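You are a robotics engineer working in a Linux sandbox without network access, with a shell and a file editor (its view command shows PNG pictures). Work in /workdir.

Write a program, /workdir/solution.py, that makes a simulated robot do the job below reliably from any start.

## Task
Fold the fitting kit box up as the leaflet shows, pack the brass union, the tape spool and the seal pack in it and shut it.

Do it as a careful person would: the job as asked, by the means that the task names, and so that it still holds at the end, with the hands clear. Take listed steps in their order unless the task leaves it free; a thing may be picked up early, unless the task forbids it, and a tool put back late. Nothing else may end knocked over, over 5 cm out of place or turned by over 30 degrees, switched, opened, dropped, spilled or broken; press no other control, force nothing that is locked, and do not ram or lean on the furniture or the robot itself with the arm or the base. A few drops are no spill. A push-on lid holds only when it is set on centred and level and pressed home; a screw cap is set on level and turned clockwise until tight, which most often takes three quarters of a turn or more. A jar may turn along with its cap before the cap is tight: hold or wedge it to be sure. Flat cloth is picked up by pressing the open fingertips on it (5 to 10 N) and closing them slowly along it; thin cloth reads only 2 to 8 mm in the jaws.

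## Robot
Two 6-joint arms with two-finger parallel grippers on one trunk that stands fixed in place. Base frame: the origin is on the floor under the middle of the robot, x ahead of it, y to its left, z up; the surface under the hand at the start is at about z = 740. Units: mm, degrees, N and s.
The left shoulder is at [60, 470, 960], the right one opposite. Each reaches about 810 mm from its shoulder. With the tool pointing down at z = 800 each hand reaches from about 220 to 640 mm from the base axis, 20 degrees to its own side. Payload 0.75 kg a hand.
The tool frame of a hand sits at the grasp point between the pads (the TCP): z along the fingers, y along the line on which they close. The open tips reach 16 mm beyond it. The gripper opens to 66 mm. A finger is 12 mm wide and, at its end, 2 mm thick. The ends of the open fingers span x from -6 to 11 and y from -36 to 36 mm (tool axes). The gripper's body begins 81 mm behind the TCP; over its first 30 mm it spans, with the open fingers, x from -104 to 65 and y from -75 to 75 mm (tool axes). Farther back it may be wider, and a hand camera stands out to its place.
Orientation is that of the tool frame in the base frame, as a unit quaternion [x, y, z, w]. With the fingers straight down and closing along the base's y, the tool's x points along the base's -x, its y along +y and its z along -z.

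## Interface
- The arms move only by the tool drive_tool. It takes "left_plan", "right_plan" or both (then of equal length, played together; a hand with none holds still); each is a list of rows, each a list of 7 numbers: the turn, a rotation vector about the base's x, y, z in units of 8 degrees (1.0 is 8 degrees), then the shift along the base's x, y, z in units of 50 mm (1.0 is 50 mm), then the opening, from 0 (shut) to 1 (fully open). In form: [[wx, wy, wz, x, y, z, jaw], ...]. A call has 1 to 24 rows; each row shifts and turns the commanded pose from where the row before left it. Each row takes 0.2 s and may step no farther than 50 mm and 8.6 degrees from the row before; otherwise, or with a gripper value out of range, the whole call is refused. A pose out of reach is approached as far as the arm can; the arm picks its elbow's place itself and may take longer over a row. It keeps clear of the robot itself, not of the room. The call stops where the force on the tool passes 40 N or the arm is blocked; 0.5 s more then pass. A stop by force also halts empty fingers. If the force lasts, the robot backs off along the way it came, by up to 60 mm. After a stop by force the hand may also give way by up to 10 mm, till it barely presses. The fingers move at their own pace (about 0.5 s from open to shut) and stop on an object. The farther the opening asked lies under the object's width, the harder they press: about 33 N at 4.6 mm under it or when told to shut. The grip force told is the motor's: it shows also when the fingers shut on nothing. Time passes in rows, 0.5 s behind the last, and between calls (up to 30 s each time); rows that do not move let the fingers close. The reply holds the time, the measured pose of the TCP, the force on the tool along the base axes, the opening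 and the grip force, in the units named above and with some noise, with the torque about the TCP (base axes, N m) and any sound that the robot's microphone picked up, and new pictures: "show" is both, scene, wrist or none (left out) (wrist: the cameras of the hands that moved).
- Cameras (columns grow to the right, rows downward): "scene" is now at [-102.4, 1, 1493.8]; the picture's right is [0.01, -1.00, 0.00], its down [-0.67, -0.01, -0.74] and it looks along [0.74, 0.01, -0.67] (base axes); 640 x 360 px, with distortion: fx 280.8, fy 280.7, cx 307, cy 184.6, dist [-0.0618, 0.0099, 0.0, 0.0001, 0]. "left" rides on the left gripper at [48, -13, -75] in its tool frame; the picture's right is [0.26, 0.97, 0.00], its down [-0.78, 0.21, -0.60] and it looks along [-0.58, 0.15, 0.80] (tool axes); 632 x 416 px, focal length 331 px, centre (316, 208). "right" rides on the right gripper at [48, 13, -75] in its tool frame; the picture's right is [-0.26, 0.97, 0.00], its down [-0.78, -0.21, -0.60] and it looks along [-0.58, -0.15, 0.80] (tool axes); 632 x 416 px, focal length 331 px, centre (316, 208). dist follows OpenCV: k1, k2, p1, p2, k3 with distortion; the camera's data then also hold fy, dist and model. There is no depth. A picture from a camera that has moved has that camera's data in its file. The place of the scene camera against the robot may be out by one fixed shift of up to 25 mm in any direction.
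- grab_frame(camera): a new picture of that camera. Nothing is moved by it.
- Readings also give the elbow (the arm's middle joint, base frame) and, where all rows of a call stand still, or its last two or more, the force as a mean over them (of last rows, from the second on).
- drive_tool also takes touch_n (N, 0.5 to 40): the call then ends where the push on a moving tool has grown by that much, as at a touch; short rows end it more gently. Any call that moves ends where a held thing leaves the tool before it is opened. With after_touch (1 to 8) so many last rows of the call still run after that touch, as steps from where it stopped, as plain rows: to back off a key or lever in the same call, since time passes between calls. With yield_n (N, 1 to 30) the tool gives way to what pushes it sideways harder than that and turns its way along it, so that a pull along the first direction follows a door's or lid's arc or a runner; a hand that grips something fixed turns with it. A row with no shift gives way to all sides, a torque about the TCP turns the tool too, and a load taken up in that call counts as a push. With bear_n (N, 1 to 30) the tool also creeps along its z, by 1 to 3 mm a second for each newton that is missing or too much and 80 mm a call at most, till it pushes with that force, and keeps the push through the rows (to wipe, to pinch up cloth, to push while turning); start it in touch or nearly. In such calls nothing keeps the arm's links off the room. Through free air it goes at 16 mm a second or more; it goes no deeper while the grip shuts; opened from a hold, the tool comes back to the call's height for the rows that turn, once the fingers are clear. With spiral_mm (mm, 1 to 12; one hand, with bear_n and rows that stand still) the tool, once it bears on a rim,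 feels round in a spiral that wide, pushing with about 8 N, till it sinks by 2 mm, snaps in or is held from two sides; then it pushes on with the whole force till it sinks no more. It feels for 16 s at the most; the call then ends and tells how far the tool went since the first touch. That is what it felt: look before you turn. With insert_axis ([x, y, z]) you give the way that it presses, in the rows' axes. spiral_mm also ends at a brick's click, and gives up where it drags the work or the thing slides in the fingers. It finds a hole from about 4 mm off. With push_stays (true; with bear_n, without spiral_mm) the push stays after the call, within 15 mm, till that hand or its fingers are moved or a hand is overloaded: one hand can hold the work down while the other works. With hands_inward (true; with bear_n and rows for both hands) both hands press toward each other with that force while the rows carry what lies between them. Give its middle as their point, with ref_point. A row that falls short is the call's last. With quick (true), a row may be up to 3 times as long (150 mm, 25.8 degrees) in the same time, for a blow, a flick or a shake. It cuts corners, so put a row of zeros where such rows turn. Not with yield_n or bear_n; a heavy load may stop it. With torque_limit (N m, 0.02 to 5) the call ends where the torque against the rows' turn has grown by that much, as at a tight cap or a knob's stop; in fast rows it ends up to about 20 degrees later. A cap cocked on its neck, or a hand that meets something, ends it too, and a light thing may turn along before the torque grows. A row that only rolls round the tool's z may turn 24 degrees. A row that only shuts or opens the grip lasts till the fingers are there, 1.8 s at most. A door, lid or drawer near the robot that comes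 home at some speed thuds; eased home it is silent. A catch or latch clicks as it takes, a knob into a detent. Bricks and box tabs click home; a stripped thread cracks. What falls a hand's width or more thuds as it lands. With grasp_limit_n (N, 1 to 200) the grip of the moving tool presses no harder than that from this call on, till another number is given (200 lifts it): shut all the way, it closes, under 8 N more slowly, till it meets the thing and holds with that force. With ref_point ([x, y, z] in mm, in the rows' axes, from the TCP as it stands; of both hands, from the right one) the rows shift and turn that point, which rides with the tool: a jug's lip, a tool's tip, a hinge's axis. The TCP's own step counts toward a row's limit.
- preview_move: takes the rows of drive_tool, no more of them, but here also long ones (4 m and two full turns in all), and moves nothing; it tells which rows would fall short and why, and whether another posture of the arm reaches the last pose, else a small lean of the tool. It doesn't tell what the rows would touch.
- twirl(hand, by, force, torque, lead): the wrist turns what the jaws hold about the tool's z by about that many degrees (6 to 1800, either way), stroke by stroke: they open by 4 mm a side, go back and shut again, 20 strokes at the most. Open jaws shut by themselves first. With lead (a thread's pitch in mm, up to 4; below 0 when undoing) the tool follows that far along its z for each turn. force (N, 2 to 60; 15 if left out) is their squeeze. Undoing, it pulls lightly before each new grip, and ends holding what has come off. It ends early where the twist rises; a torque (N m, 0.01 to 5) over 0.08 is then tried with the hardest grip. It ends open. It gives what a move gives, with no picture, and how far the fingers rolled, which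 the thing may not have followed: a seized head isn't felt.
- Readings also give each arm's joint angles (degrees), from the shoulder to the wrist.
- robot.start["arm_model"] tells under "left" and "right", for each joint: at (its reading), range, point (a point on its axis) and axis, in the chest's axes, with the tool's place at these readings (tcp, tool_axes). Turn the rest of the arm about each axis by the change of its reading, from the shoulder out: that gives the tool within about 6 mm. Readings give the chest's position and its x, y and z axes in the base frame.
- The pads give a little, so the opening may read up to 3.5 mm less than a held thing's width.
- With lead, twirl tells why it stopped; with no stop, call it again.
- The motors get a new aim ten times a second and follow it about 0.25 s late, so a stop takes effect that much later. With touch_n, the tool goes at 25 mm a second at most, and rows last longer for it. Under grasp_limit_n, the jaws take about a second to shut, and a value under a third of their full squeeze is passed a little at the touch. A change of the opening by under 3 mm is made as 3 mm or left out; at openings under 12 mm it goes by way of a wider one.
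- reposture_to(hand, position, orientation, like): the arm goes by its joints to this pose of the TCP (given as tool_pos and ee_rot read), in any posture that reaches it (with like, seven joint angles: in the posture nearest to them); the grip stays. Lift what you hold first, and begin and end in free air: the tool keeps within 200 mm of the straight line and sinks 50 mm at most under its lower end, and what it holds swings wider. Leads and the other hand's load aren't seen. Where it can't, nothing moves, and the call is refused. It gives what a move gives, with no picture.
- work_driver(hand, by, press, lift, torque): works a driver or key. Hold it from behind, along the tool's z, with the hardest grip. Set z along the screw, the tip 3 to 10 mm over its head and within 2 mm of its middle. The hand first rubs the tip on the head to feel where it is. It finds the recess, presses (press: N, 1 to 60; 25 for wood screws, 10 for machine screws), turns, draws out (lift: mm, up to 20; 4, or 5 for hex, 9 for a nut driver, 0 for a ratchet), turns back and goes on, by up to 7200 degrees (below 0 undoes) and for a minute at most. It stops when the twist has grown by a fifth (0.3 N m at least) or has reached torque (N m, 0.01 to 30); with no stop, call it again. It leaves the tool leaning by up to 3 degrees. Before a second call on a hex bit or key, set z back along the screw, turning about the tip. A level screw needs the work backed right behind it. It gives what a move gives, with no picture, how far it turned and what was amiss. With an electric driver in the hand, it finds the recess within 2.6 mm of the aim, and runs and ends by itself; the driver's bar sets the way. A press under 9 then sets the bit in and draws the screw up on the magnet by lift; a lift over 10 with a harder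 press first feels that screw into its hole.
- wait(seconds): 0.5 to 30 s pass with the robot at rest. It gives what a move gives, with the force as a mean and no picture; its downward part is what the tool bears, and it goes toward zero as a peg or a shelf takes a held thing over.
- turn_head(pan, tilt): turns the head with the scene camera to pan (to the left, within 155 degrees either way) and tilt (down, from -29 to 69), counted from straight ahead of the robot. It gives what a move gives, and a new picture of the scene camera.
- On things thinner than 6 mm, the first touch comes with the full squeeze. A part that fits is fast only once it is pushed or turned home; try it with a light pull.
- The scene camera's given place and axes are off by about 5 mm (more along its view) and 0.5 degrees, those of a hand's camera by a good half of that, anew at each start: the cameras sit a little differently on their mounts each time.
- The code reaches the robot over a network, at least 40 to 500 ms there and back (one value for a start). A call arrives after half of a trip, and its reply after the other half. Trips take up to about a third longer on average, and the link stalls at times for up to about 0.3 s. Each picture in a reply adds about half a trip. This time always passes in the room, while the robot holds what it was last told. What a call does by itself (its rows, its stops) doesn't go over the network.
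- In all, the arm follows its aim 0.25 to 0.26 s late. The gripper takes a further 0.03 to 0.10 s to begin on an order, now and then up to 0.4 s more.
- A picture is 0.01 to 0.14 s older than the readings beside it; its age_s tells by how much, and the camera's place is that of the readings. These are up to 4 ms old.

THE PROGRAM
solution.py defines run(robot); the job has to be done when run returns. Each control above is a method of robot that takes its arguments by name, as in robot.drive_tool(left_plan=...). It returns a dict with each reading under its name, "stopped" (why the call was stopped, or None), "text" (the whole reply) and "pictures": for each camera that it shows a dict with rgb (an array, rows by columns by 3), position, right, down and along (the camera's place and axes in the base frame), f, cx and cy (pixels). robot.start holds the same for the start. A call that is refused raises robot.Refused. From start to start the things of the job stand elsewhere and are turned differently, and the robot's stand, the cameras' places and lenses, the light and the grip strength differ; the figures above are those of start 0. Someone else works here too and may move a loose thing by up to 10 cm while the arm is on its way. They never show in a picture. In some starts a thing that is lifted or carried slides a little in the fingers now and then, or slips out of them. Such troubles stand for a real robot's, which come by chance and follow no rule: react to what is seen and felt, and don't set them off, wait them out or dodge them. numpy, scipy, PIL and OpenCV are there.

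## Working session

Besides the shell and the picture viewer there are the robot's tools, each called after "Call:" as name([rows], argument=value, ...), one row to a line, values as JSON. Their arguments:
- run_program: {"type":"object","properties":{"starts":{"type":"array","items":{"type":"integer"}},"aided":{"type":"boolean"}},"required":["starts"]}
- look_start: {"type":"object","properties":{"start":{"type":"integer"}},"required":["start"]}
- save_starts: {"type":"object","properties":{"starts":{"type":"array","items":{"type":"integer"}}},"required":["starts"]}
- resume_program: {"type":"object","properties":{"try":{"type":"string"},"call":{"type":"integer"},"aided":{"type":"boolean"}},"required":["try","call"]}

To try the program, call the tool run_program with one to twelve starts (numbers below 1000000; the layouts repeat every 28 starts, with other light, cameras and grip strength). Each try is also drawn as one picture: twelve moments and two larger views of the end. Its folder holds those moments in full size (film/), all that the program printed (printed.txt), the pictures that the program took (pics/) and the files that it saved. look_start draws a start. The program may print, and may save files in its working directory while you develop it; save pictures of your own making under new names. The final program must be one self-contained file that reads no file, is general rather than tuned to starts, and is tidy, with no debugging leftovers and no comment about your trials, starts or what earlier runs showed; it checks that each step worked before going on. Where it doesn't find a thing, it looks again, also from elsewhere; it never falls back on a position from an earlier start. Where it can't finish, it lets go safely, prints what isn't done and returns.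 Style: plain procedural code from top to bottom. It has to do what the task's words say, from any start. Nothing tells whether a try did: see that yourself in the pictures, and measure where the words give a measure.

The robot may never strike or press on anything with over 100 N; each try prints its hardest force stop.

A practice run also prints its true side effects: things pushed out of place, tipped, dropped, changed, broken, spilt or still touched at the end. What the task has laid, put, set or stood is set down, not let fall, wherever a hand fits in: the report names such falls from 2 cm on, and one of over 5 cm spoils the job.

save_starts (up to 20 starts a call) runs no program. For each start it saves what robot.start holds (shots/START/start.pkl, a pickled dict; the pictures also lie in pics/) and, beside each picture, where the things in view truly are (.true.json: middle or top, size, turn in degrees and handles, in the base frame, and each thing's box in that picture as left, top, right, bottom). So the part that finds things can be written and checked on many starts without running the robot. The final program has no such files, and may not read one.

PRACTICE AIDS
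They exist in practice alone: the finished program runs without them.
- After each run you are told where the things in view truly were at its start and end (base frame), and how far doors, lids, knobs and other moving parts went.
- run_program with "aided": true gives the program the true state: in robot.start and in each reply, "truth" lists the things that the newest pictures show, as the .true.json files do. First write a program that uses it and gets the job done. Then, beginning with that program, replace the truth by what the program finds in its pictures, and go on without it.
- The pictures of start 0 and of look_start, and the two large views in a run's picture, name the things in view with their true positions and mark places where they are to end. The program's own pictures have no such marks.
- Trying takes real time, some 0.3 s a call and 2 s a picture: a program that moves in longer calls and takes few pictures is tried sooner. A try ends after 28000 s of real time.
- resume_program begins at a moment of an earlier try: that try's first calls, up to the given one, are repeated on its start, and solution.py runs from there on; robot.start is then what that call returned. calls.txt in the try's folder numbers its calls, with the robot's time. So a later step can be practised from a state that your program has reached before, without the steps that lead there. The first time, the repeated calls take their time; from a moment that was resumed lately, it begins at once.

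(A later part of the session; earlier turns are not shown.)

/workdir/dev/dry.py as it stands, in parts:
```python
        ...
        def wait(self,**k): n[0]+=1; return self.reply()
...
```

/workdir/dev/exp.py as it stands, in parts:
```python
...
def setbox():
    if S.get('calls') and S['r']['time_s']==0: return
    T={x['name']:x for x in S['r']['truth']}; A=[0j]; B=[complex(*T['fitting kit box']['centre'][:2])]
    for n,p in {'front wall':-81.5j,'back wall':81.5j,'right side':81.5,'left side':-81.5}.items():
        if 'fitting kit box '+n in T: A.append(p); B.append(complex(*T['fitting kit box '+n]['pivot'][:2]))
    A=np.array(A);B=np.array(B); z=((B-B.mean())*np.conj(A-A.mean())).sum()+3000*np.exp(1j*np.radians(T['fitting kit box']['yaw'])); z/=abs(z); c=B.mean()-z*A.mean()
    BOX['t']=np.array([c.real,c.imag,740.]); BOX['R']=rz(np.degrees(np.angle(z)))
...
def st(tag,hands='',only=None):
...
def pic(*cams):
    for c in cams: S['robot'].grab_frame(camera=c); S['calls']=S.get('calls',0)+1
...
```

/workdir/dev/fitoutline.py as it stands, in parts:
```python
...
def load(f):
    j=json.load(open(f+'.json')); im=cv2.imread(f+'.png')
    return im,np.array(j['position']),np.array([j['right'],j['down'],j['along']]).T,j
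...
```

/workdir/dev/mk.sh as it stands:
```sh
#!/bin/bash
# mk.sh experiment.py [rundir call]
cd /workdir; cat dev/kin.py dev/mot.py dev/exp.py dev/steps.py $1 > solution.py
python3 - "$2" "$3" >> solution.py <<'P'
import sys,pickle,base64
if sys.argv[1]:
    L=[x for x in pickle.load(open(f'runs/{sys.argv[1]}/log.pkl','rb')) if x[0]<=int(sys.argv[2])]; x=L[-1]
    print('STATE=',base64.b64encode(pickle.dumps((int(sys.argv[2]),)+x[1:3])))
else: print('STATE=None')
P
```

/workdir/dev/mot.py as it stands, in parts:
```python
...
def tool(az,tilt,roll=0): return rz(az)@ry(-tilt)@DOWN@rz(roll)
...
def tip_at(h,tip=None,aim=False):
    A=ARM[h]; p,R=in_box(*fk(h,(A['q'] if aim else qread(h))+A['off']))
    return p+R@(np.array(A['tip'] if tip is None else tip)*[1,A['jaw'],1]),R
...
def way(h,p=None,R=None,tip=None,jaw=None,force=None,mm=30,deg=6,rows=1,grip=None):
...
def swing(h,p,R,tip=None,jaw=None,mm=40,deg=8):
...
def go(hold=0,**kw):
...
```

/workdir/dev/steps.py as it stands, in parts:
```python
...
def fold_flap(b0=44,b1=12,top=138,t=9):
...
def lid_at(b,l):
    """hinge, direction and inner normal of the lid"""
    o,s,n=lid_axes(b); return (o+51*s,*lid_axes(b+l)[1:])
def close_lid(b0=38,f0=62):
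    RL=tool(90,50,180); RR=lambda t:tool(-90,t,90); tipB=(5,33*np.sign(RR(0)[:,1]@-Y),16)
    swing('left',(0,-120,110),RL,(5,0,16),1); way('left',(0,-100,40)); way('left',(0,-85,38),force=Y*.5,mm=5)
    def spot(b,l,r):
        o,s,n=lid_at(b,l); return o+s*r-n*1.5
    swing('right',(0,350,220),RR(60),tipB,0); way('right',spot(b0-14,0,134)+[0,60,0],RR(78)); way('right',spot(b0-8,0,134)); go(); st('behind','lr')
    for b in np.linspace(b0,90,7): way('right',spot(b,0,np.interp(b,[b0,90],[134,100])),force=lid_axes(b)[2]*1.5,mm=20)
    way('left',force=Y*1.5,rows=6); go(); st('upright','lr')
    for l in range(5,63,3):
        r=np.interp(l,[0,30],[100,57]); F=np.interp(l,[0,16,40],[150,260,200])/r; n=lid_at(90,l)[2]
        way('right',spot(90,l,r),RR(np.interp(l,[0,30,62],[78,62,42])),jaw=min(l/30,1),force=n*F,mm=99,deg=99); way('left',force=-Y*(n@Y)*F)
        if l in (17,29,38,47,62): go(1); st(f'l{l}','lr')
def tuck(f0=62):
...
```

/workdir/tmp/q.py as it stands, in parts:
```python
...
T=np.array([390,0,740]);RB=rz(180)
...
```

Call:
resume_program(try="047_start13", call=119, aided=true)

```text
start 13: the program ran to its end; ended at 523 s after 32 calls; force stops 0; side effects: kit box lid is still touched; kit box flap is still touched; picture: runs/049_start13/film.png
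truly, at the start (base frame, mm): fitting kit box middle [434.0, 18.0, 741.0], turned -168.0 degrees; brass union middle [547.0, 306.0, 752.0], turned -64.0 degrees; fitting kit box inside top [435.0, 16.0, 743.0], turned -168.0 degrees; tape spool middle [466.0, 386.0, 749.0], turned 74.0 degrees; seal pack middle [347.0, -353.0, 751.0], turned 55.0 degrees; fitting kit box right back ear middle [351.0, -109.0, 741.0], turned to 0.0 degrees (shut 90.0, open 0.0); fitting kit box right front ear middle [308.0, 101.0, 741.0], turned to -0.0 degrees (shut 90.0, open 0.0); fitting kit box right lid wing middle [383.0, -210.0, 741.0], turned to 0.0 degrees (shut 90.0, open 0.0); fitting kit box inner wall middle [401.0, 179.0, 741.0], turned to -0.0 degrees (shut 90.0, open 0.0); fitting kit box wall top middle [407.0, 151.0, 741.0], turned to -0.0 degrees (shut 90.0, open 0.0); fitting kit box right side middle [329.0, -4.0, 741.0], turned to -0.0 degrees (shut 90.0, open 0.0); fitting kit box front wall middle [412.0, 123.0, 741.0], turned to -0.0 degrees (shut 90.0, open 0.0); fitting kit box back wall middle [456.0, -87.0, 741.0], turned to -0.0 degrees (shut 90.0, open 0.0); fitting kit box lid middle [477.0, -187.0, 741.0], turned to 0.0 degrees (shut 90.0, open 0.0); fitting kit box left front ear middle [517.0, 145.0, 741.0], turned to -0.0 degrees (shut 90.0, open 0.0); fitting kit box lid flap middle [497.0, -283.0, 741.0], turned to 0.0 degrees (shut 90.0, open 0.0)
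truly, at the end (base frame, mm): fitting kit box middle [435.0, -188.0, 741.0], turned -171.0 degrees; tape spool middle [466.0, 386.0, 749.0], turned 74.0 degrees; seal pack middle [344.0, -358.0, 751.0], turned 50.0 degrees; fitting kit box lid flap middle [429.0, -146.0, 792.0], turned to 65.1 degrees (shut 90.0, open 0.0); fitting kit box wall top middle [423.0, -110.0, 793.0], turned to 76.3 degrees (shut 90.0, open 0.0); fitting kit box inner wall middle [423.0, -114.0, 769.0], turned to 102.6 degrees (shut 90.0, open 0.0); fitting kit box front wall middle [422.0, -107.0, 767.0], turned to 89.6 degrees (shut 90.0, open 0.0); fitting kit box lid middle [443.0, -232.0, 792.0], turned to 125.3 degrees (shut 90.0, open 0.0); fitting kit box right side middle [354.0, -201.0, 767.0], turned to 88.0 degrees (shut 90.0, open 0.0); fitting kit box left side middle [517.0, -175.0, 767.0], turned to 88.0 degrees (shut 90.0, open 0.0); fitting kit box right lid wing middle [379.0, -236.0, 780.0], turned to 135.5 degrees (shut 90.0, open 0.0); fitting kit box back wall middle [452.0, -287.0, 759.0], turned to 42.2 degrees (shut 90.0, open 0.0); box leaflet middle [742.0, -37.0, 873.0], turned -81.0 degrees
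truly, parts that move: fitting kit box right back ear turns from 90 (shut) to 0 (open) degrees: 0 at the start, 0 to 172 on the way, 172 at the end; fitting kit box right front ear turns from 90 (shut) to 0 (open) degrees: -0 at the start, -0 to -0 on the way, -0 at the end; fitting kit box right lid wing turns from 90 (shut) to 0 (open) degrees: 0 at the start, 0 to 154.9 on the way, 135.5 at the end; fitting kit box inner wall turns from 90 (shut) to 0 (open) degrees: -0 at the start, -0 to 102.6 on the way, 102.6 at the end; fitting kit box wall top turns from 90 (shut) to 0 (open) degrees: -0 at the start, -0 to 90.8 on the way, 76.3 at the end; fitting kit box right side turns from 90 (shut) to 0 (open) degrees: -0 at the start, -0 to 90.5 on the way, 88 at the end; fitting kit box front wall turns from 90 (shut) to 0 (open) degrees: -0 at the start, -0 to 90.3 on the way, 89.6 at the end; fitting kit box back wall turns from 90 (shut) to 0 (open) degrees: -0 at the start, -0 to 60.9 on the way, 42.2 at the end
 0 1] F[3 2 -4] g32 rw=112 lid=3
#131 a138 l:[ -0.9 -77.5 7.1] e[-3 0 -5] r[0 0 0] F[-0 0 18] g8 r:[ 56. 148.7 148.8] e[5 -0 -1] r[-0 -0 0] F[5 3 -3] g24 box[-2 1 2] 2 t0 rw=127 bw=61
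STOP stopped in row 7 (right hand): the held thing left the tool; the comma
#133 shut l:[ -1.2 -78. 7. ] e[-3 -0 -5] r[-0 0 0] F[1 -3 17] g8 r:[ 50.3 152.8 147.2] e[4 -2 -0] r[0 -0 0] F[9 5 1] g14 box[-3 -0 2] 2 t0 rw=151 lid=2
#134 waited box[-4 -0 2] 3 t0
#135 free box[-4 -0 1] 3 t0 rw=94 lid=-0 bw=37
#136 grip r:[ 1.5 244.4 155.7] e[2 0 -3] r[-0 -0 -0] F[-0 1 3] g2 fl=1
#137 bent r:[ 0.8 271.3 62. ] e[1 2 -1] r[-0 -0 -1] F[9 6 3] g2 fl=110
#139 free fl=64
#140 off wt=90
#141 behind l:[ -4.3 -93.1 33. ] e[-4 -8 -5] r[-0 -0 1] F[6 -12 5] g66 r:[ -4.9 255.4 94.5] e[-5 13 2] r[0 -0 -2] F[-5 9 -4] g0 box[-2 -10 17] 1 t11 fl=79 lid=2
#142 upright l:[ -2.3 -88.5 31.5] e[-2 -4 -6] r[-1 -0 1] F[3 -6 2] g66 r:[ -4.7 83.5 162.6] e[-5 1 10] r[-1 0 -1] F[5 3 7] g0 box[-6 -11 21] 1 t14 fl=74 lid=95 lw=104 rw=103 lbe=129 rbe=130
#143 l17 l:[ 3.6 -82.6 34.1] e[4 2 -4] r[0 -0 -0] F[4 -4 -0] g66 r:[ 3.9 48.9 131.3] e[4 -12 6] r[-1 0 1] F[-1 -1 5] g37 box[1 88 1] -0 t0 fl=65 lid=123 lw=107 rw=106 lbe=172 rbe=172
#144 l29 l:[ 3.5 -82.3 34.3] e[3 3 -4] r[0 -0 -0] F[3 -4 1] g66 r:[ 5. 37.3 135.3] e[5 -17 31] r[-4 0 1] F[11 8 25] g60 box[1 98 1] 1 t0 wt=85 iw=94 lid=127 ls=89 rs=89 lw=117 rw=117
#145 l38 l:[ 3.4 -82.2 34.6] e[3 3 -3] r[0 -0 -0] F[2 -3 3] g66 r:[ 6.2 29.1 131.9] e[6 -19 34] r[-3 1 1] F[12 4 19] g63 box[1 98 1] 1 t0 wt=80 iw=99 rw=119 lw=119
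#146 l47 l:[ 3.5 -81.9 34.9] e[3 3 -3] r[0 -0 -0] F[1 -2 3] g66 r:[ 5.9 22.4 126.1] e[6 -18 34] r[-3 1 1] F[10 4 20] g63 box[1 98 1] 1 t0 wt=78 iw=101 lid=127 rw=122 lw=122
#147 l62 l:[ 4.1 -81.6 35. ] e[4 3 -3] r[1 -0 -1] F[3 -2 2] g66 r:[ 5. 12.9 116.1] e[5 -19 36] r[-3 1 1] F[13 8 22] g64 box[0 97 1] 1 t0 wt=77 iw=102 lw=128 rw=129
#148 ready l:[ -0.1 -84.1 119. ] e[-0 -2 -1] r[0 -0 -0] F[5 -7 1] g66 r:[ -1.2 3.1 113.2] e[-1 -29 33] r[-3 3 1] F[-4 -10 19] g63 box[-6 90 1] -1 t0 lid=126 rw=130 lw=129 bw=41
#149 u0.5 l:[ 8.8 -70.5 90.2] e[9 2 -6] r[0 -0 -1] F[4 -7 4] g66 r:[ -1.3 2. 111.6] e[-1 -28 34] r[-3 2 1] F[3 -2 16] g64 box[-6 91 1] -1 t0
#150 u1.0 l:[ 8.8 -61.1 86. ] e[9 6 2] r[1 -0 -1] F[5 -8 3] g66 r:[ -1.3 0.6 109.6] e[-1 -29 34] r[-3 2 1] F[3 -1 15] g64 box[-6 91 1] -1 t0
#151 in l:[ 11.7 -67.1 55.9] e[12 7 0] r[1 -0 -1] F[-1 2 3] g66 r:[ -2. -2.9 102.3] e[-2 -29 37] r[-3 2 0] F[13 5 33] g63 box[-6 91 1] -1 t0 rw=134 lw=134 bw=42
```

```bash
cd /workdir && ls runs/049_start13/film; tail -22 runs/049_start13/calls.txt | cut -c1-150; head -12 runs/049_start13/printed.txt
```

```text
00_407s.png
01_407s.png
02_430s.png
03_430s.png
04_454s.png
05_454s.png
06_480s.png
07_480s.png
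08_507s.png
09_507s.png
10_523s.png
11_523s.png
130 452.7 s drive_tool
131 454.3 s drive_tool
132 457.1 s drive_tool
133 458.6 s drive_tool
134 467.3 s wait
135 472.0 s drive_tool
136 476.2 s drive_tool
137 480.0 s drive_tool
138 489.8 s wait
139 493.4 s drive_tool
140 496.1 s drive_tool
141 501.3 s drive_tool
142 504.9 s drive_tool
143 506.9 s drive_tool
144 508.7 s drive_tool
145 510.3 s drive_tool
146 511.9 s drive_tool
147 513.8 s drive_tool
148 516.8 s drive_tool
149 519.0 s drive_tool
150 521.0 s drive_tool
151 523.0 s drive_tool
#119 start fw=90 iw=90 wt=90 ls=91 fl=-1 rs=90 lw=79 lbe=89 rbe=89 bw=38
#121 around r:[-68.3 206.7 107.3] e[2 2 -1] r[0 -0 -0] F[10 0 4] g66 rw=78
#122 raised r:[-65.9 150.1 149.3] e[-2 5 -3] r[-0 -0 -1] F[-1 -0 -5] g47 lw=85 lid=2 bw=59
#123 a119 l:[ -0.6 -78. 7.4] e[-3 -1 -5] r[-0 0 0] F[1 -0 19] g8 r:[-60.1 154.4 150.4] e[-6 8 -1] r[-0 0 -1] F[1 1 -0] g34 lw=114 fl=-0 bw=58
#124 a138 l:[ -0.3 -77.4 7.6] e[-3 -0 -4] r[-0 0 0] F[0 0 19] g8 r:[-55.6 157.2 149.2] e[-5 8 -1] r[-0 0 -1] F[8 4 -0] g25 lw=129
#125 shut l:[ -0.3 -77.3 7.6] e[-3 -0 -4] r[-0 0 0] F[-2 -0 19] g8 r:[-51.4 161.3 145.9] e[-5 7 -1] r[-0 0 -1] F[4 3 1] g12 lw=160
#126 waited box[2 0 1] -1 t0 lid=3
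#127 free box[2 1 1] -2 t0 lw=95 lid=-0 bw=37
#128 around r:[ 72.1 206.4 104. ] e[2 1 -4] r[0 -0 -0] F[5 1 4] g66
#129 raised r:[ 66.1 147.3 150.5] e[2 2 -2] r[0 0 -0] F[-1 -1 -4] g47 rw=82 lid=2
#130 a119 l:[ -0.9 -78. 7.3] e[-2 -0 -5] r[-0 0 -0] F[-1 0 19] g8 r:[ 59.8 146. 149.4] e[5 -0 -2] r[-0 0 1] F[3 2 -4] g32 rw=112 lid=3
#131 a138 l:[ -0.9 -77.5 7.1] e[-3 0 -5] r[0 0 0] F[-0 0 18] g8 r:[ 56. 148.7 148.8] e[5 -0 -1] r[-0 -0 0] F[5 3 -3] g24 box[-2 1 2] 2 t0 rw=127 bw=61
```

View /workdir/runs/049_start13/film.png

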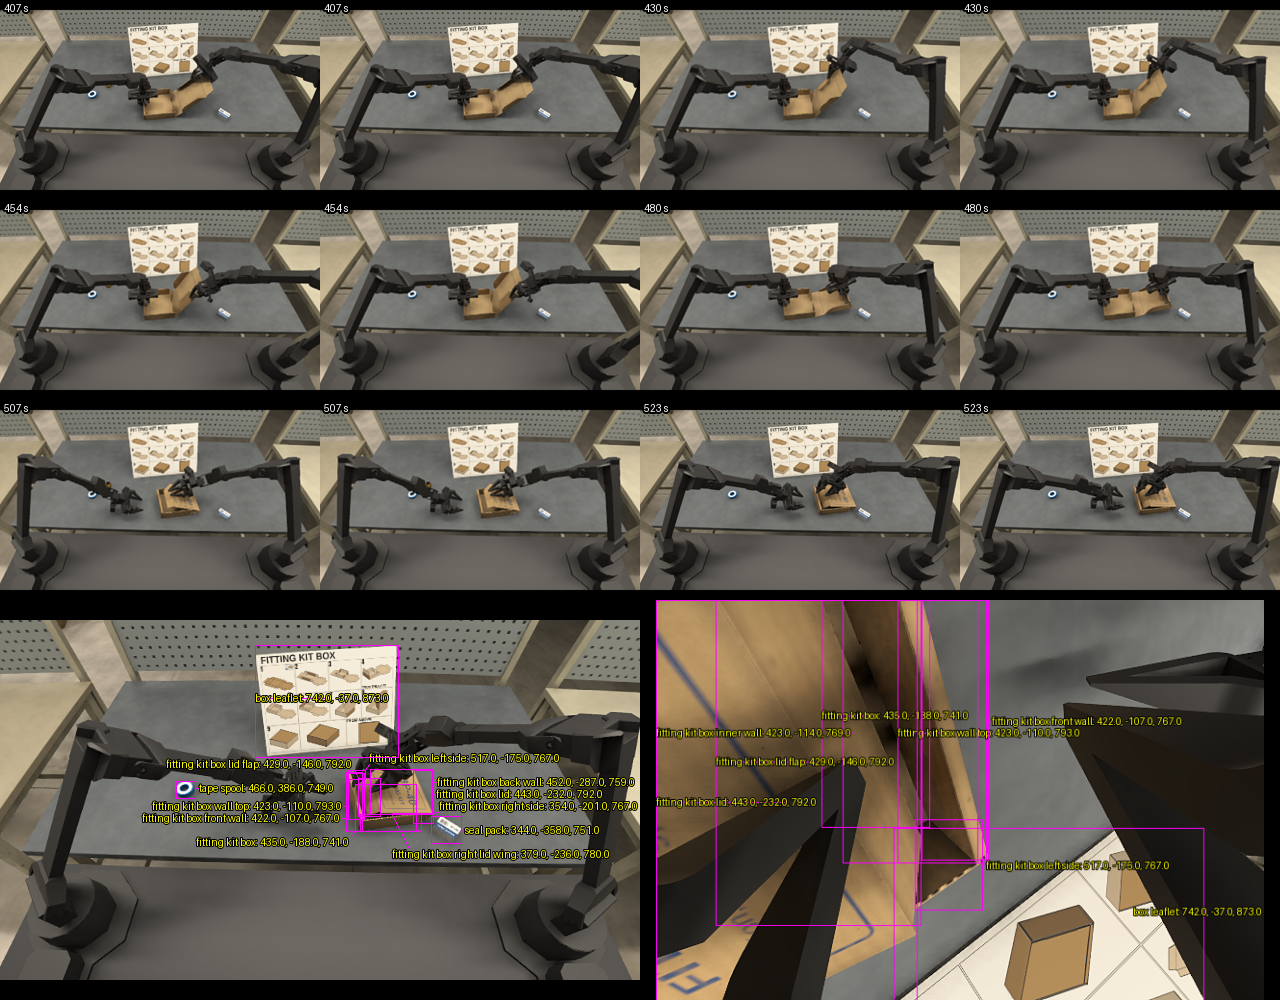

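```bash
cd /workdir && cat > tmp/lg.py <<'P'
import sys,pickle,numpy as np
np.set_printoptions(linewidth=200,suppress=True,precision=0)
L=pickle.load(open(f'runs/{sys.argv[1]}/log.pkl','rb'))
for c,A,B,r in L:
    if str(c) in sys.argv[2:]:
        print('#',c)
        for x in r['truth']:
            if x['name'].startswith('fitting') and 'centre' in x: print(' ',x['name'][16:] or 'box',B['R'].T@(np.array(x['centre'])-B['t']),x.get('now',''),B['R'].T@(np.array(x['pivot'])-B['t']) if 'pivot' in x else x.get('tilt'))
P
python3 tmp/lg.py 049_start13 140 141 142
```

```text
# 140
  box [-0. -0.  1.]  0
  wall top [  0. -78.  53.] 89.6 [ -0. -82.  52.]
  inner wall [  0. -74.  27.] 89.6 [ -0. -75.  53.]
  front wall [ -0. -81.  27.] 89.4 [ -0. -81.   1.]
  left side [-81.   1.  27.] 90.7 [-81.  -0.   1.]
  right side [81.  0. 27.] 90.5 [82. -0.  1.]
  lid flap [ -1. 274.  95.] 64.4 [ -0. 272.  74.]
  left lid wing [-75. 197.  67.] 95.3 [-77. 202.  47.]
  right lid wing [ 75. 198.  67.] 93.9 [ 77. 201.  47.]
  lid [ -0. 201.  47.] -0.6 [  0. 129.  20.]
  left back ear [-52.  79.  27.] 89.2 [-81.  79.  28.]
  right back ear [53. 79. 27.] 89.2 [81. 79. 28.]
# 141
  box [ -2. -10.  17.]  11
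  lid flap [ -6. 251. 105.] 78.7 [ -6. 256.  84.]
  front wall [ -2. -85.  58.] 89.5 [ -2. -90.  33.]
  inner wall [ -2. -78.  57.] 89.8 [ -2. -74.  82.]
  wall top [ -1. -77.  82.] 89.4 [ -1. -81.  83.]
  lid [ -5. 187.  53.] 2.3 [ -4. 117.  21.]
  left lid wing [-80. 181.  72.] 95.3 [-82. 186.  53.]
  right lid wing [ 71. 183.  72.] 93.9 [ 72. 188.  53.]
  left side [-83.  -6.  42.] 90.7 [-84. -11.  17.]
  right side [79. -4. 42.] 90.5 [79. -9. 17.]
  left back ear [-56.  72.  27.] 89.1 [-84.  71.  28.]
  right back ear [49. 73. 27.] 89.2 [78. 72. 28.]
# 142
  box [ -6. -11.  21.]  14
  lid flap [ -7.  72. 159.] 74.5 [ -8.  93. 157.]
  front wall [ -6. -84.  65.] 89.4 [ -6. -90.  40.]
  inner wall [ -6. -77.  64.] 89.8 [ -6. -72.  89.]
  wall top [ -6. -75.  89.] 89.4 [ -6. -78.  90.]
  lid [ -8. 106.  81.] 94.7 [ -8. 119.   6.]
  left lid wing [-80.  86.  81.] 103.5 [-85. 106.  81.]
  right lid wing [65. 88. 81.] 102.7 [ 70. 107.  81.]
  right side [75. -4. 46.] 90.5 [ 75. -10.  21.]
  left side [-87.  -5.  46.] 90.7 [-88. -12.  21.]
  left back ear [-66.  53.  31.] 128.9 [-88.  71.  28.]
  right back ear [53. 53. 31.] 130.5 [74. 72. 28.]
```

```bash
cd /workdir && cat > dev/e12.py <<'P'
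def main():
    setbox(); st('start')
    fold_flap(top=108,b1=38); setbox()
    way('left',force=0*Z,rows=2); way('left',jaw=.5,rows=3); way('left',(0,-78,90)); go(); st('off'); setbox()
    close_lid(); setbox(); tuck()
P
dev/mk.sh dev/e12.py 049_start13 135 && python3 dev/dry.py
```

```text
dry ok 16 calls
```

Call:
resume_program(try="049_start13", call=135, aided=true)

```text
start 13: the program ran to its end; ended at 522 s after 16 calls; force stops 0; side effects: kit box back is still touched; kit box lid is still touched; kit box flap is still touched; picture: runs/050_start13/film.png
truly, at the start (base frame, mm): fitting kit box middle [434.0, 18.0, 741.0], turned -168.0 degrees; brass union middle [547.0, 306.0, 752.0], turned -64.0 degrees; fitting kit box inside top [435.0, 16.0, 743.0], turned -168.0 degrees; tape spool middle [466.0, 386.0, 749.0], turned 74.0 degrees; seal pack middle [347.0, -353.0, 751.0], turned 55.0 degrees; fitting kit box right back ear middle [351.0, -109.0, 741.0], turned to 0.0 degrees (shut 90.0, open 0.0); fitting kit box right front ear middle [308.0, 101.0, 741.0], turned to -0.0 degrees (shut 90.0, open 0.0); fitting kit box right lid wing middle [383.0, -210.0, 741.0], turned to 0.0 degrees (shut 90.0, open 0.0); fitting kit box inner wall middle [401.0, 179.0, 741.0], turned to -0.0 degrees (shut 90.0, open 0.0); fitting kit box wall top middle [407.0, 151.0, 741.0], turned to -0.0 degrees (shut 90.0, open 0.0); fitting kit box right side middle [329.0, -4.0, 741.0], turned to -0.0 degrees (shut 90.0, open 0.0); fitting kit box front wall middle [412.0, 123.0, 741.0], turned to -0.0 degrees (shut 90.0, open 0.0); fitting kit box back wall middle [456.0, -87.0, 741.0], turned to -0.0 degrees (shut 90.0,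 open 0.0); fitting kit box lid middle [477.0, -187.0, 741.0], turned to 0.0 degrees (shut 90.0, open 0.0); fitting kit box left front ear middle [517.0, 145.0, 741.0], turned to -0.0 degrees (shut 90.0, open 0.0); fitting kit box lid flap middle [497.0, -283.0, 741.0], turned to 0.0 degrees (shut 90.0, open 0.0)
truly, at the end (base frame, mm): fitting kit box middle [399.0, 11.0, 741.0], turned -170.0 degrees; fitting kit box inside top [399.0, 9.0, 743.0], turned -170.0 degrees; tape spool middle [466.0, 386.0, 749.0], turned 74.0 degrees; seal pack middle [344.0, -358.0, 751.0], turned 50.0 degrees; fitting kit box wall top middle [386.0, 88.0, 793.0], turned to 89.0 degrees (shut 90.0, open 0.0); fitting kit box inner wall middle [386.0, 84.0, 767.0], turned to 90.2 degrees (shut 90.0, open 0.0); fitting kit box front wall middle [385.0, 91.0, 767.0], turned to 89.4 degrees (shut 90.0, open 0.0); fitting kit box lid middle [402.0, -5.0, 833.0], turned to 57.6 degrees (shut 90.0, open 0.0); fitting kit box back wall middle [413.0, -70.0, 767.0], turned to 90.9 degrees (shut 90.0, open 0.0); fitting kit box lid flap middle [388.0, 77.0, 861.0], turned to 64.7 degrees (shut 90.0, open 0.0); fitting kit box left lid wing middle [474.0, 21.0, 818.0], turned to 95.3 degrees (shut 90.0, open 0.0); fitting kit box right lid wing middle [325.0, -5.0, 818.0], turned to 93.9 degrees (shut 90.0, open 0.0); fitting kit box right side middle [319.0, -3.0, 767.0], turned to 90.5 degrees (shut 90.0, open 0.0); fitting kit box left side middle [479.0, 24.0, 767.0], turned to 90.7 degrees (shut 90.0, open 0.0); box leaflet middle [742.0, -37.0, 873.0], turned -81.0 degrees
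truly, parts that move: fitting kit box right back ear turns from 90 (shut) to 0 (open) degrees: 0 at the start, 0 to 105.9 on the way, 100.9 at the end; fitting kit box right front ear turns from 90 (shut) to 0 (open) degrees: -0 at the start, -0 to -0 on the way, -0 at the end; fitting kit box right lid wing turns from 90 (shut) to 0 (open) degrees: 0 at the start, 0 to 154.9 on the way, 93.9 at the end; fitting kit box inner wall turns from 90 (shut) to 0 (open) degrees: -0 at the start, -0 to 90.2 on the way, 90.2 at the end; fitting kit box wall top turns from 90 (shut) to 0 (open) degrees: -0 at the start, -0 to 90.8 on the way, 89 at the end; fitting kit box right side turns from 90 (shut) to 0 (open) degrees: -0 at the start, -0 to 90.5 on the way, 90.5 at the end; fitting kit box front wall turns from 90 (shut) to 0 (open) degrees: -0 at the start, -0 to 90.5 on the way, 89.4 at the end; fitting kit box back wall turns from 90 (shut) to 0 (open) degrees: -0 at the start, -0 to 91.1 on the way, 90.9 at the end
#135 start iw=90 fw=90 wt=91 ls=91 rs=90 rw=94 lbe=89 rbe=89 bw=37
#136 grip r:[ 1.1 244.4 155.7] e[1 0 -3] r[-0 -0 -0] F[0 2 5] g2 lw=95
#137 bent r:[ 0.1 225.2 141.1] e[0 1 2] r[-0 0 -1] F[10 9 3] g2 fl=106 lid=3
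#139 free fl=62 lid=0
#140 off wt=90
#141 behind l:[ -0.8 -86.6 36. ] e[-1 -2 -2] r[0 -0 -0] F[4 -5 4] g66 r:[ 1. 242.8 92. ] e[1 0 -1] r[-0 -0 -0] F[-6 2 -6] g0
#142 upright l:[ -0.3 -84.9 35.8] e[-0 0 -2] r[0 -0 -0] F[5 -5 4] g66 r:[ 2.2 81.1 152.3] e[2 -2 -0] r[-0 -0 -0] F[8 3 4] g0 lid=7 bw=87
#143 l17 l:[ -0.3 -83.4 36.7] e[-0 2 -1] r[0 -0 -0] F[1 -4 2] g66 r:[ -0.8 61.4 124.9] e[-1 1 -0] r[0 -0 -0] F[8 6 4] g38 box[-0 5 9] -0 t5 lid=15 bw=90 lbe=90 rbe=90
#144 l29 l:[ -0.5 -83.4 36.5] e[-0 2 -2] r[0 -0 -0] F[1 -5 3] g66 r:[ -3.3 54.5 116.5] e[-3 0 12] r[-1 -0 -0] F[8 10 15] g62 lid=25 lbe=95 rbe=95
#145 l38 l:[ -0.2 -83.8 35.8] e[-0 1 -2] r[0 -0 -0] F[2 -4 3] g66 r:[ -4.3 48.2 112.9] e[-4 1 15] r[-1 0 -1] F[5 9 10] g65 lid=31 lbe=99 rbe=99
#146 l47 l:[ -1.4 -84.3 35.6] e[-1 1 -2] r[0 -0 0] F[1 -4 2] g66 r:[ -5.6 41.9 109.2] e[-6 1 17] r[-1 1 -1] F[6 9 11] g65 box[-2 0 1] -0 t0 lid=36 lbe=101 rbe=102
#147 l62 l:[ -1.2 -85. 34.8] e[-1 0 -3] r[0 -0 0] F[2 -5 3] g66 r:[ -7. 33.1 102.1] e[-7 1 22] r[-2 1 -1] F[8 10 16] g65 box[-3 -1 1] -0 t0 lid=45 lbe=106 rbe=106
#148 ready l:[ 0.2 -83.6 116.8] e[0 -1 -4] r[0 -0 -0] F[6 -6 3] g66 r:[-3.9 28.8 99.8] e[-4 -3 19] r[-1 1 -1] F[8 6 10] g65 lid=48
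#149 u0.5 l:[ 7.7 -69.4 90.5] e[8 3 -5] r[0 -0 -1] F[3 -6 4] g66 r:[-0.6 19.5 96.1] e[-1 -11 18] r[-2 1 -0] F[7 7 8] g66 box[2 -12 1] 1 t0 lid=50 lbe=102 rbe=102
#150 u1.0 l:[ 6. -63.4 82.4] e[6 3 -2] r[0 -0 -1] F[5 -7 4] g66 r:[-1.2 17.9 94.6] e[-1 -11 19] r[-2 1 -0] F[7 8 11] g66 box[1 -13 1] 1 t0 fl=64 lid=52
#151 in l:[ 9. -67.1 54.8] e[9 7 -1] r[0 -0 -1] F[-1 2 3] g66 r:[-1.9 14. 89.2] e[-2 -12 24] r[-2 1 -1] F[9 11 21] g65 box[1 -13 1] 1 t0 lid=58 fl=65 lbe=101 rbe=101
```

```bash
cd /workdir && python3 - <<'P'
s=open('dev/steps.py').read()
s=s.replace("""    swing('left',(0,-120,110),RL,(5,0,16),1); way('left',(0,-100,40)); way('left',(0,-85,38),force=Y*.5,mm=5)""","""    swing('left',(0,-120,110),RL,(5,0,16),1); way('left',(0,-100,44)); way('left',(0,-85,42),force=Y*.5,mm=5)""")
s=s.replace("RR(np.interp(l,[0,30,62],[78,62,42])),jaw=min(l/30,1),force=n*F,mm=99,deg=99)","RR(np.interp(l,[0,30,45,62],[78,45,37,31])),jaw=np.interp(l,[14,45],[0,1]),force=n*F,mm=99,deg=99)")
open('dev/steps.py','w').write(s)
P
cat > dev/e12.py <<'P'
def main():
    setbox(); st('start')
    close_lid(); setbox(); tuck()
P
dev/mk.sh dev/e12.py 050_start13 140 && python3 dev/dry.py
```

```text
dry ok 11 calls
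```

Call:
resume_program(try="050_start13", call=140, aided=true)

```text
start 13: the program ran to its end; ended at 522 s after 11 calls; force stops 0; side effects: kit box roll is still touched; kit box back is still touched; kit box lid is still touched; kit box flap is still touched; picture: runs/051_start13/film.png
truly, at the start (base frame, mm): fitting kit box middle [434.0, 18.0, 741.0], turned -168.0 degrees; brass union middle [547.0, 306.0, 752.0], turned -64.0 degrees; fitting kit box inside top [435.0, 16.0, 743.0], turned -168.0 degrees; tape spool middle [466.0, 386.0, 749.0], turned 74.0 degrees; seal pack middle [347.0, -353.0, 751.0], turned 55.0 degrees; fitting kit box right back ear middle [351.0, -109.0, 741.0], turned to 0.0 degrees (shut 90.0, open 0.0); fitting kit box right front ear middle [308.0, 101.0, 741.0], turned to -0.0 degrees (shut 90.0, open 0.0); fitting kit box right lid wing middle [383.0, -210.0, 741.0], turned to 0.0 degrees (shut 90.0, open 0.0); fitting kit box inner wall middle [401.0, 179.0, 741.0], turned to -0.0 degrees (shut 90.0, open 0.0); fitting kit box wall top middle [407.0, 151.0, 741.0], turned to -0.0 degrees (shut 90.0, open 0.0); fitting kit box right side middle [329.0, -4.0, 741.0], turned to -0.0 degrees (shut 90.0, open 0.0); fitting kit box front wall middle [412.0, 123.0, 741.0], turned to -0.0 degrees (shut 90.0, open 0.0); fitting kit box back wall middle [456.0, -87.0, 741.0], turned to -0.0 degrees (shut 90.0, open 0.0); fitting kit box lid middle [477.0, -187.0, 741.0], turned to 0.0 degrees (shut 90.0, open 0.0); fitting kit box left front ear middle [517.0, 145.0, 741.0], turned to -0.0 degrees (shut 90.0, open 0.0); fitting kit box lid flap middle [497.0, -283.0, 741.0], turned to 0.0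 degrees (shut 90.0, open 0.0)
truly, at the end (base frame, mm): fitting kit box middle [398.0, 5.0, 741.0], turned -172.0 degrees; fitting kit box inside top [399.0, 4.0, 743.0], turned -172.0 degrees; tape spool middle [466.0, 386.0, 749.0], turned 74.0 degrees; seal pack middle [344.0, -358.0, 751.0], turned 50.0 degrees; fitting kit box wall top middle [387.0, 83.0, 793.0], turned to 89.2 degrees (shut 90.0, open 0.0); fitting kit box inner wall middle [388.0, 79.0, 767.0], turned to 90.0 degrees (shut 90.0, open 0.0); fitting kit box front wall middle [387.0, 86.0, 767.0], turned to 89.5 degrees (shut 90.0, open 0.0); fitting kit box back wall middle [410.0, -75.0, 767.0], turned to 90.5 degrees (shut 90.0, open 0.0); fitting kit box lid middle [399.0, -2.0, 813.0], turned to 73.7 degrees (shut 90.0, open 0.0); fitting kit box left lid wing middle [473.0, 17.0, 795.0], turned to 95.2 degrees (shut 90.0, open 0.0); fitting kit box right lid wing middle [323.0, -4.0, 795.0], turned to 93.8 degrees (shut 90.0, open 0.0); fitting kit box left side middle [479.0, 17.0, 767.0], turned to 90.7 degrees (shut 90.0, open 0.0); fitting kit box right side middle [318.0, -6.0, 767.0], turned to 90.5 degrees (shut 90.0, open 0.0); box leaflet middle [742.0, -37.0, 873.0], turned -81.0 degrees
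truly, parts that move: fitting kit box right back ear turns from 90 (shut) to 0 (open) degrees: 0 at the start, 0 to 90.1 on the way, 90 at the end; fitting kit box right front ear turns from 90 (shut) to 0 (open) degrees: -0 at the start, -0 to -0 on the way, -0 at the end; fitting kit box right lid wing turns from 90 (shut) to 0 (open) degrees: 0 at the start, 0 to 94 on the way, 93.8 at the end; fitting kit box inner wall turns from 90 (shut) to 0 (open) degrees: -0 at the start, -0 to 90 on the way, 90 at the end; fitting kit box wall top turns from 90 (shut) to 0 (open) degrees: -0 at the start, -0 to 90.8 on the way, 89.2 at the end; fitting kit box right side turns from 90 (shut) to 0 (open) degrees: -0 at the start, -0 to 90.5 on the way, 90.5 at the end; fitting kit box front wall turns from 90 (shut) to 0 (open) degrees: -0 at the start, -0 to 90.5 on the way, 89.5 at the end; fitting kit box back wall turns from 90 (shut) to 0 (open) degrees: -0 at the start, -0 to 90.5 on the way, 90.5 at the end
#140 start wt=90 iw=90 fw=90 fl=62 ls=91 rs=90 lw=95 rw=94 lbe=89 rbe=89
#141 behind l:[ -1. -86.4 40.1] e[-1 -1 -2] r[0 -0 0] F[5 -6 4] g66 r:[ 1. 242.5 91.8] e[1 0 -1] r[-0 -1 0] F[-6 2 -6] g0 bw=38
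#142 upright l:[ 0.6 -84.8 39.4] e[1 0 -3] r[0 -0 -0] F[4 -5 4] g66 r:[ 1.7 81.4 153. ] e[2 -2 1] r[-0 -0 -0] F[8 4 4] g0 lid=7 bw=87
#143 l17 l:[ 0.4 -84.2 39.3] e[0 1 -3] r[0 -0 -0] F[2 -6 2] g66 r:[ 1.1 58.5 126.6] e[1 -2 1] r[-0 -1 -0] F[1 3 -2] g6 box[-0 8 17] -0 t11 lid=16 bw=90 lbe=90 rbe=90
#144 l29 l:[ 0.3 -84.1 39.1] e[0 1 -3] r[0 -0 0] F[3 -7 2] g66 r:[ -0. 53.9 104.1] e[-0 -1 -0] r[-0 -0 -0] F[8 8 3] g32 box[-2 3 7] -0 t4 fw=90 lid=33
#145 l38 l:[ 0.3 -84. 39. ] e[0 1 -3] r[0 -0 -0] F[2 -5 5] g66 r:[-0.4 49.6 96. ] e[-0 2 -2] r[-0 -0 -0] F[7 7 2] g51 box[-2 3 5] -0 t2 lid=42
#146 l47 l:[ 0.3 -83.9 39. ] e[0 1 -3] r[0 -0 0] F[1 -4 2] g66 r:[-1. 44. 89.4] e[-1 3 -3] r[0 -0 -1] F[8 7 3] g66 box[-3 2 4] -0 t2 lid=51
#147 l62 l:[ 0.6 -83.9 38.9] e[1 1 -3] r[0 -0 -0] F[3 -4 3] g66 r:[-0.9 34.9 77.2] e[-1 3 -3] r[0 -0 -0] F[8 7 3] g66 box[-2 1 1] -0 t0 lid=65
#148 ready l:[ 0.9 -84. 116.2] e[1 -2 -4] r[0 -0 -0] F[6 -6 1] g66 r:[ 4.9 27.2 77.4] e[5 -5 -3] r[0 -1 -0] F[-3 -1 5] g66 box[4 -6 1] -1 t0 fw=89
#149 u0.5 l:[ 0.6 -73.6 91.1] e[1 -1 -5] r[-0 -0 -0] F[4 -9 5] g66 r:[ 3.7 27. 75.1] e[4 -3 -3] r[-0 -1 -0] F[10 10 2] g66 box[3 -7 1] 0 t0 fl=85 bw=86 lid=75
#150 u1.0 l:[ 2.3 -65.2 80.9] e[2 1 -3] r[1 -0 -0] F[5 -12 2] g66 r:[ 1. 24. 75.7] e[1 -5 0] r[-0 -0 -1] F[6 8 2] g66 box[1 -8 1] 0 t0 fl=123 bw=87 lid=72
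#151 in l:[ 6.4 -68.2 55.3] e[6 6 -1] r[1 -0 -1] F[1 -3 6] g66 r:[ 2.1 17.9 70.7] e[2 -8 6] r[-1 0 -1] F[6 7 6] g66 box[2 -9 1] -1 t0 bw=90 lid=74
```

```bash
cd /workdir && cat > dev/e12.py <<'P'
def main():
    setbox(); st('start')
    RR=lambda t:tool(-90,t,90)
    def vee(l,F,brace):
        o,s,n=lid_at(90,l); B=o+57*s-1.5*n; t=np.degrees(np.arccos((83-B[1])/66))
        way('right',B,RR(t),force=n*F-Y*brace,mm=99,deg=99)
    for l in (76,79,82): vee(l,8,5)
    go(1); st('82','lr')
    way('left',force=0*Y,rows=2); vee(82,8,0); way('left',(0,-110,75)); way('left',(0,-170,130)); go(1); st('left off','lr')
    for l in (85,88,90): vee(l,10,0)
    go(1); st('90','lr'); vee(90,16,0); go(2); st('90+','lr'); wait(5); st('w')
    vee(90,0,0); way('right',tip_at('right',aim=True)[0]+[0,20,20]); way('right',(0,120,170)); go(); st('free'); wait(10); st('w'); pic('left','right')
P
dev/mk.sh dev/e12.py 051_start13 151 && python3 dev/dry.py
```

```text
dry ok 9 calls
```

Call:
resume_program(try="051_start13", call=151, aided=true)

```text
start 13: the program ran to its end; ended at 549 s after 9 calls; force stops 0; side effects: none; picture: runs/052_start13/film.png
truly, at the start (base frame, mm): fitting kit box middle [434.0, 18.0, 741.0], turned -168.0 degrees; brass union middle [547.0, 306.0, 752.0], turned -64.0 degrees; fitting kit box inside top [435.0, 16.0, 743.0], turned -168.0 degrees; tape spool middle [466.0, 386.0, 749.0], turned 74.0 degrees; seal pack middle [347.0, -353.0, 751.0], turned 55.0 degrees; fitting kit box right back ear middle [351.0, -109.0, 741.0], turned to 0.0 degrees (shut 90.0, open 0.0); fitting kit box right front ear middle [308.0, 101.0, 741.0], turned to -0.0 degrees (shut 90.0, open 0.0); fitting kit box right lid wing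 middle [383.0, -210.0, 741.0], turned to 0.0 degrees (shut 90.0, open 0.0); fitting kit box inner wall middle [401.0, 179.0, 741.0], turned to -0.0 degrees (shut 90.0, open 0.0); fitting kit box wall top middle [407.0, 151.0, 741.0], turned to -0.0 degrees (shut 90.0, open 0.0); fitting kit box right side middle [329.0, -4.0, 741.0], turned to -0.0 degrees (shut 90.0, open 0.0); fitting kit box front wall middle [412.0, 123.0, 741.0], turned to -0.0 degrees (shut 90.0, open 0.0); fitting kit box back wall middle [456.0, -87.0, 741.0], turned to -0.0 degrees (shut 90.0, open 0.0); fitting kit box lid middle [477.0, -187.0, 741.0], turned to 0.0 degrees (shut 90.0, open 0.0); fitting kit box left front ear middle [517.0, 145.0, 741.0], turned to -0.0 degrees (shut 90.0, open 0.0); fitting kit box lid flap middle [497.0, -283.0, 741.0], turned to 0.0 degrees (shut 90.0, open 0.0)
truly, at the end (base frame, mm): brass union middle [547.0, 306.0, 752.0], turned -64.0 degrees; tape spool middle [466.0, 386.0, 749.0], turned 74.0 degrees; seal pack middle [344.0, -358.0, 751.0], turned 50.0 degrees; fitting kit box wall top middle [384.0, 93.0, 793.0], turned to 89.2 degrees (shut 90.0, open 0.0); fitting kit box front wall middle [384.0, 96.0, 767.0], turned to 89.4 degrees (shut 90.0, open 0.0); fitting kit box inner wall middle [385.0, 89.0, 767.0], turned to 90.0 degrees (shut 90.0, open 0.0); fitting kit box lid flap middle [385.0, 84.0, 765.0], turned to 85.2 degrees (shut 90.0, open 0.0); fitting kit box back wall middle [407.0, -67.0, 767.0], turned to 87.7 degrees (shut 90.0, open 0.0); fitting kit box lid middle [396.0, 8.0, 789.0], turned to 94.6 degrees (shut 90.0, open 0.0); fitting kit box left side middle [476.0, 26.0, 767.0], turned to 90.7 degrees (shut 90.0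, open 0.0); fitting kit box left lid wing middle [470.0, 21.0, 770.0], turned to 94.9 degrees (shut 90.0, open 0.0); fitting kit box right side middle [315.0, 3.0, 767.0], turned to 90.5 degrees (shut 90.0, open 0.0); fitting kit box right lid wing middle [321.0, 0.0, 770.0], turned to 93.6 degrees (shut 90.0, open 0.0); box leaflet middle [742.0, -37.0, 873.0], turned -81.0 degrees
truly, parts that move: fitting kit box right back ear turns from 90 (shut) to 0 (open) degrees: 0 at the start, 0 to 90.5 on the way, 89.5 at the end; fitting kit box right front ear turns from 90 (shut) to 0 (open) degrees: -0 at the start, -0 to -0 on the way, -0 at the end; fitting kit box right lid wing turns from 90 (shut) to 0 (open) degrees: 0 at the start, 0 to 93.9 on the way, 93.6 at the end; fitting kit box inner wall turns from 90 (shut) to 0 (open) degrees: -0 at the start, -0 to 90 on the way, 90 at the end; fitting kit box wall top turns from 90 (shut) to 0 (open) degrees: -0 at the start, -0 to 89.6 on the way, 89.2 at the end; fitting kit box right side turns from 90 (shut) to 0 (open) degrees: -0 at the start, -0 to 90.5 on the way, 90.5 at the end; fitting kit box front wall turns from 90 (shut) to 0 (open) degrees: -0 at the start, -0 to 90.5 on the way, 89.4 at the end; fitting kit box back wall turns from 90 (shut) to 0 (open) degrees: -0 at the start, -0 to 90.5 on the way, 87.7 at the end
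#151 start wt=89 fl=123 iw=90 fw=90 bw=90 lid=74 lbe=90 rbe=90 lw=95 rw=94 ls=91
#152 82 l:[ 4.9 -59.1 55. ] e[6 5 -1] r[1 -0 -1] F[2 -3 6] g66 r:[-0.6 25.7 64. ] e[-1 0 2] r[-0 -0 -0] F[10 14 14] g66 fl=140 lid=80
#153 left off l:[ -0.3 -169.7 128.3] e[-0 0 -2] r[0 -0 -0] F[-6 4 -4] g66 r:[ 3.4 22. 55.4] e[3 -3 -7] r[1 -1 0] F[1 1 4] g66 box[2 -10 1] -0 t0 bw=88 lid=93 rs=90 fl=87
#154 90 l:[ -0.1 -169.9 128.3] e[-0 0 -2] r[0 -0 -0] F[-5 4 -6] g66 r:[ 3.4 21.5 52.7] e[3 -3 -1] r[-0 -0 0] F[5 3 14] g66 box[2 -10 1] -0 t0 bw=89 lid=94 fl=86
#155 90+ l:[ -0. -170. 128.3] e[-0 -0 -2] r[0 -0 -0] F[-5 4 -6] g66 r:[ 3.2 21. 52.7] e[3 -3 -1] r[-0 -0 0] F[3 2 19] g66 box[2 -10 1] -0 t0 fl=87
#156 w box[2 -10 1] -0 t0
#157 free box[2 -10 1] -0 t0 fl=85 bw=88 lid=95
#158 w box[2 -10 1] -0 t0
```

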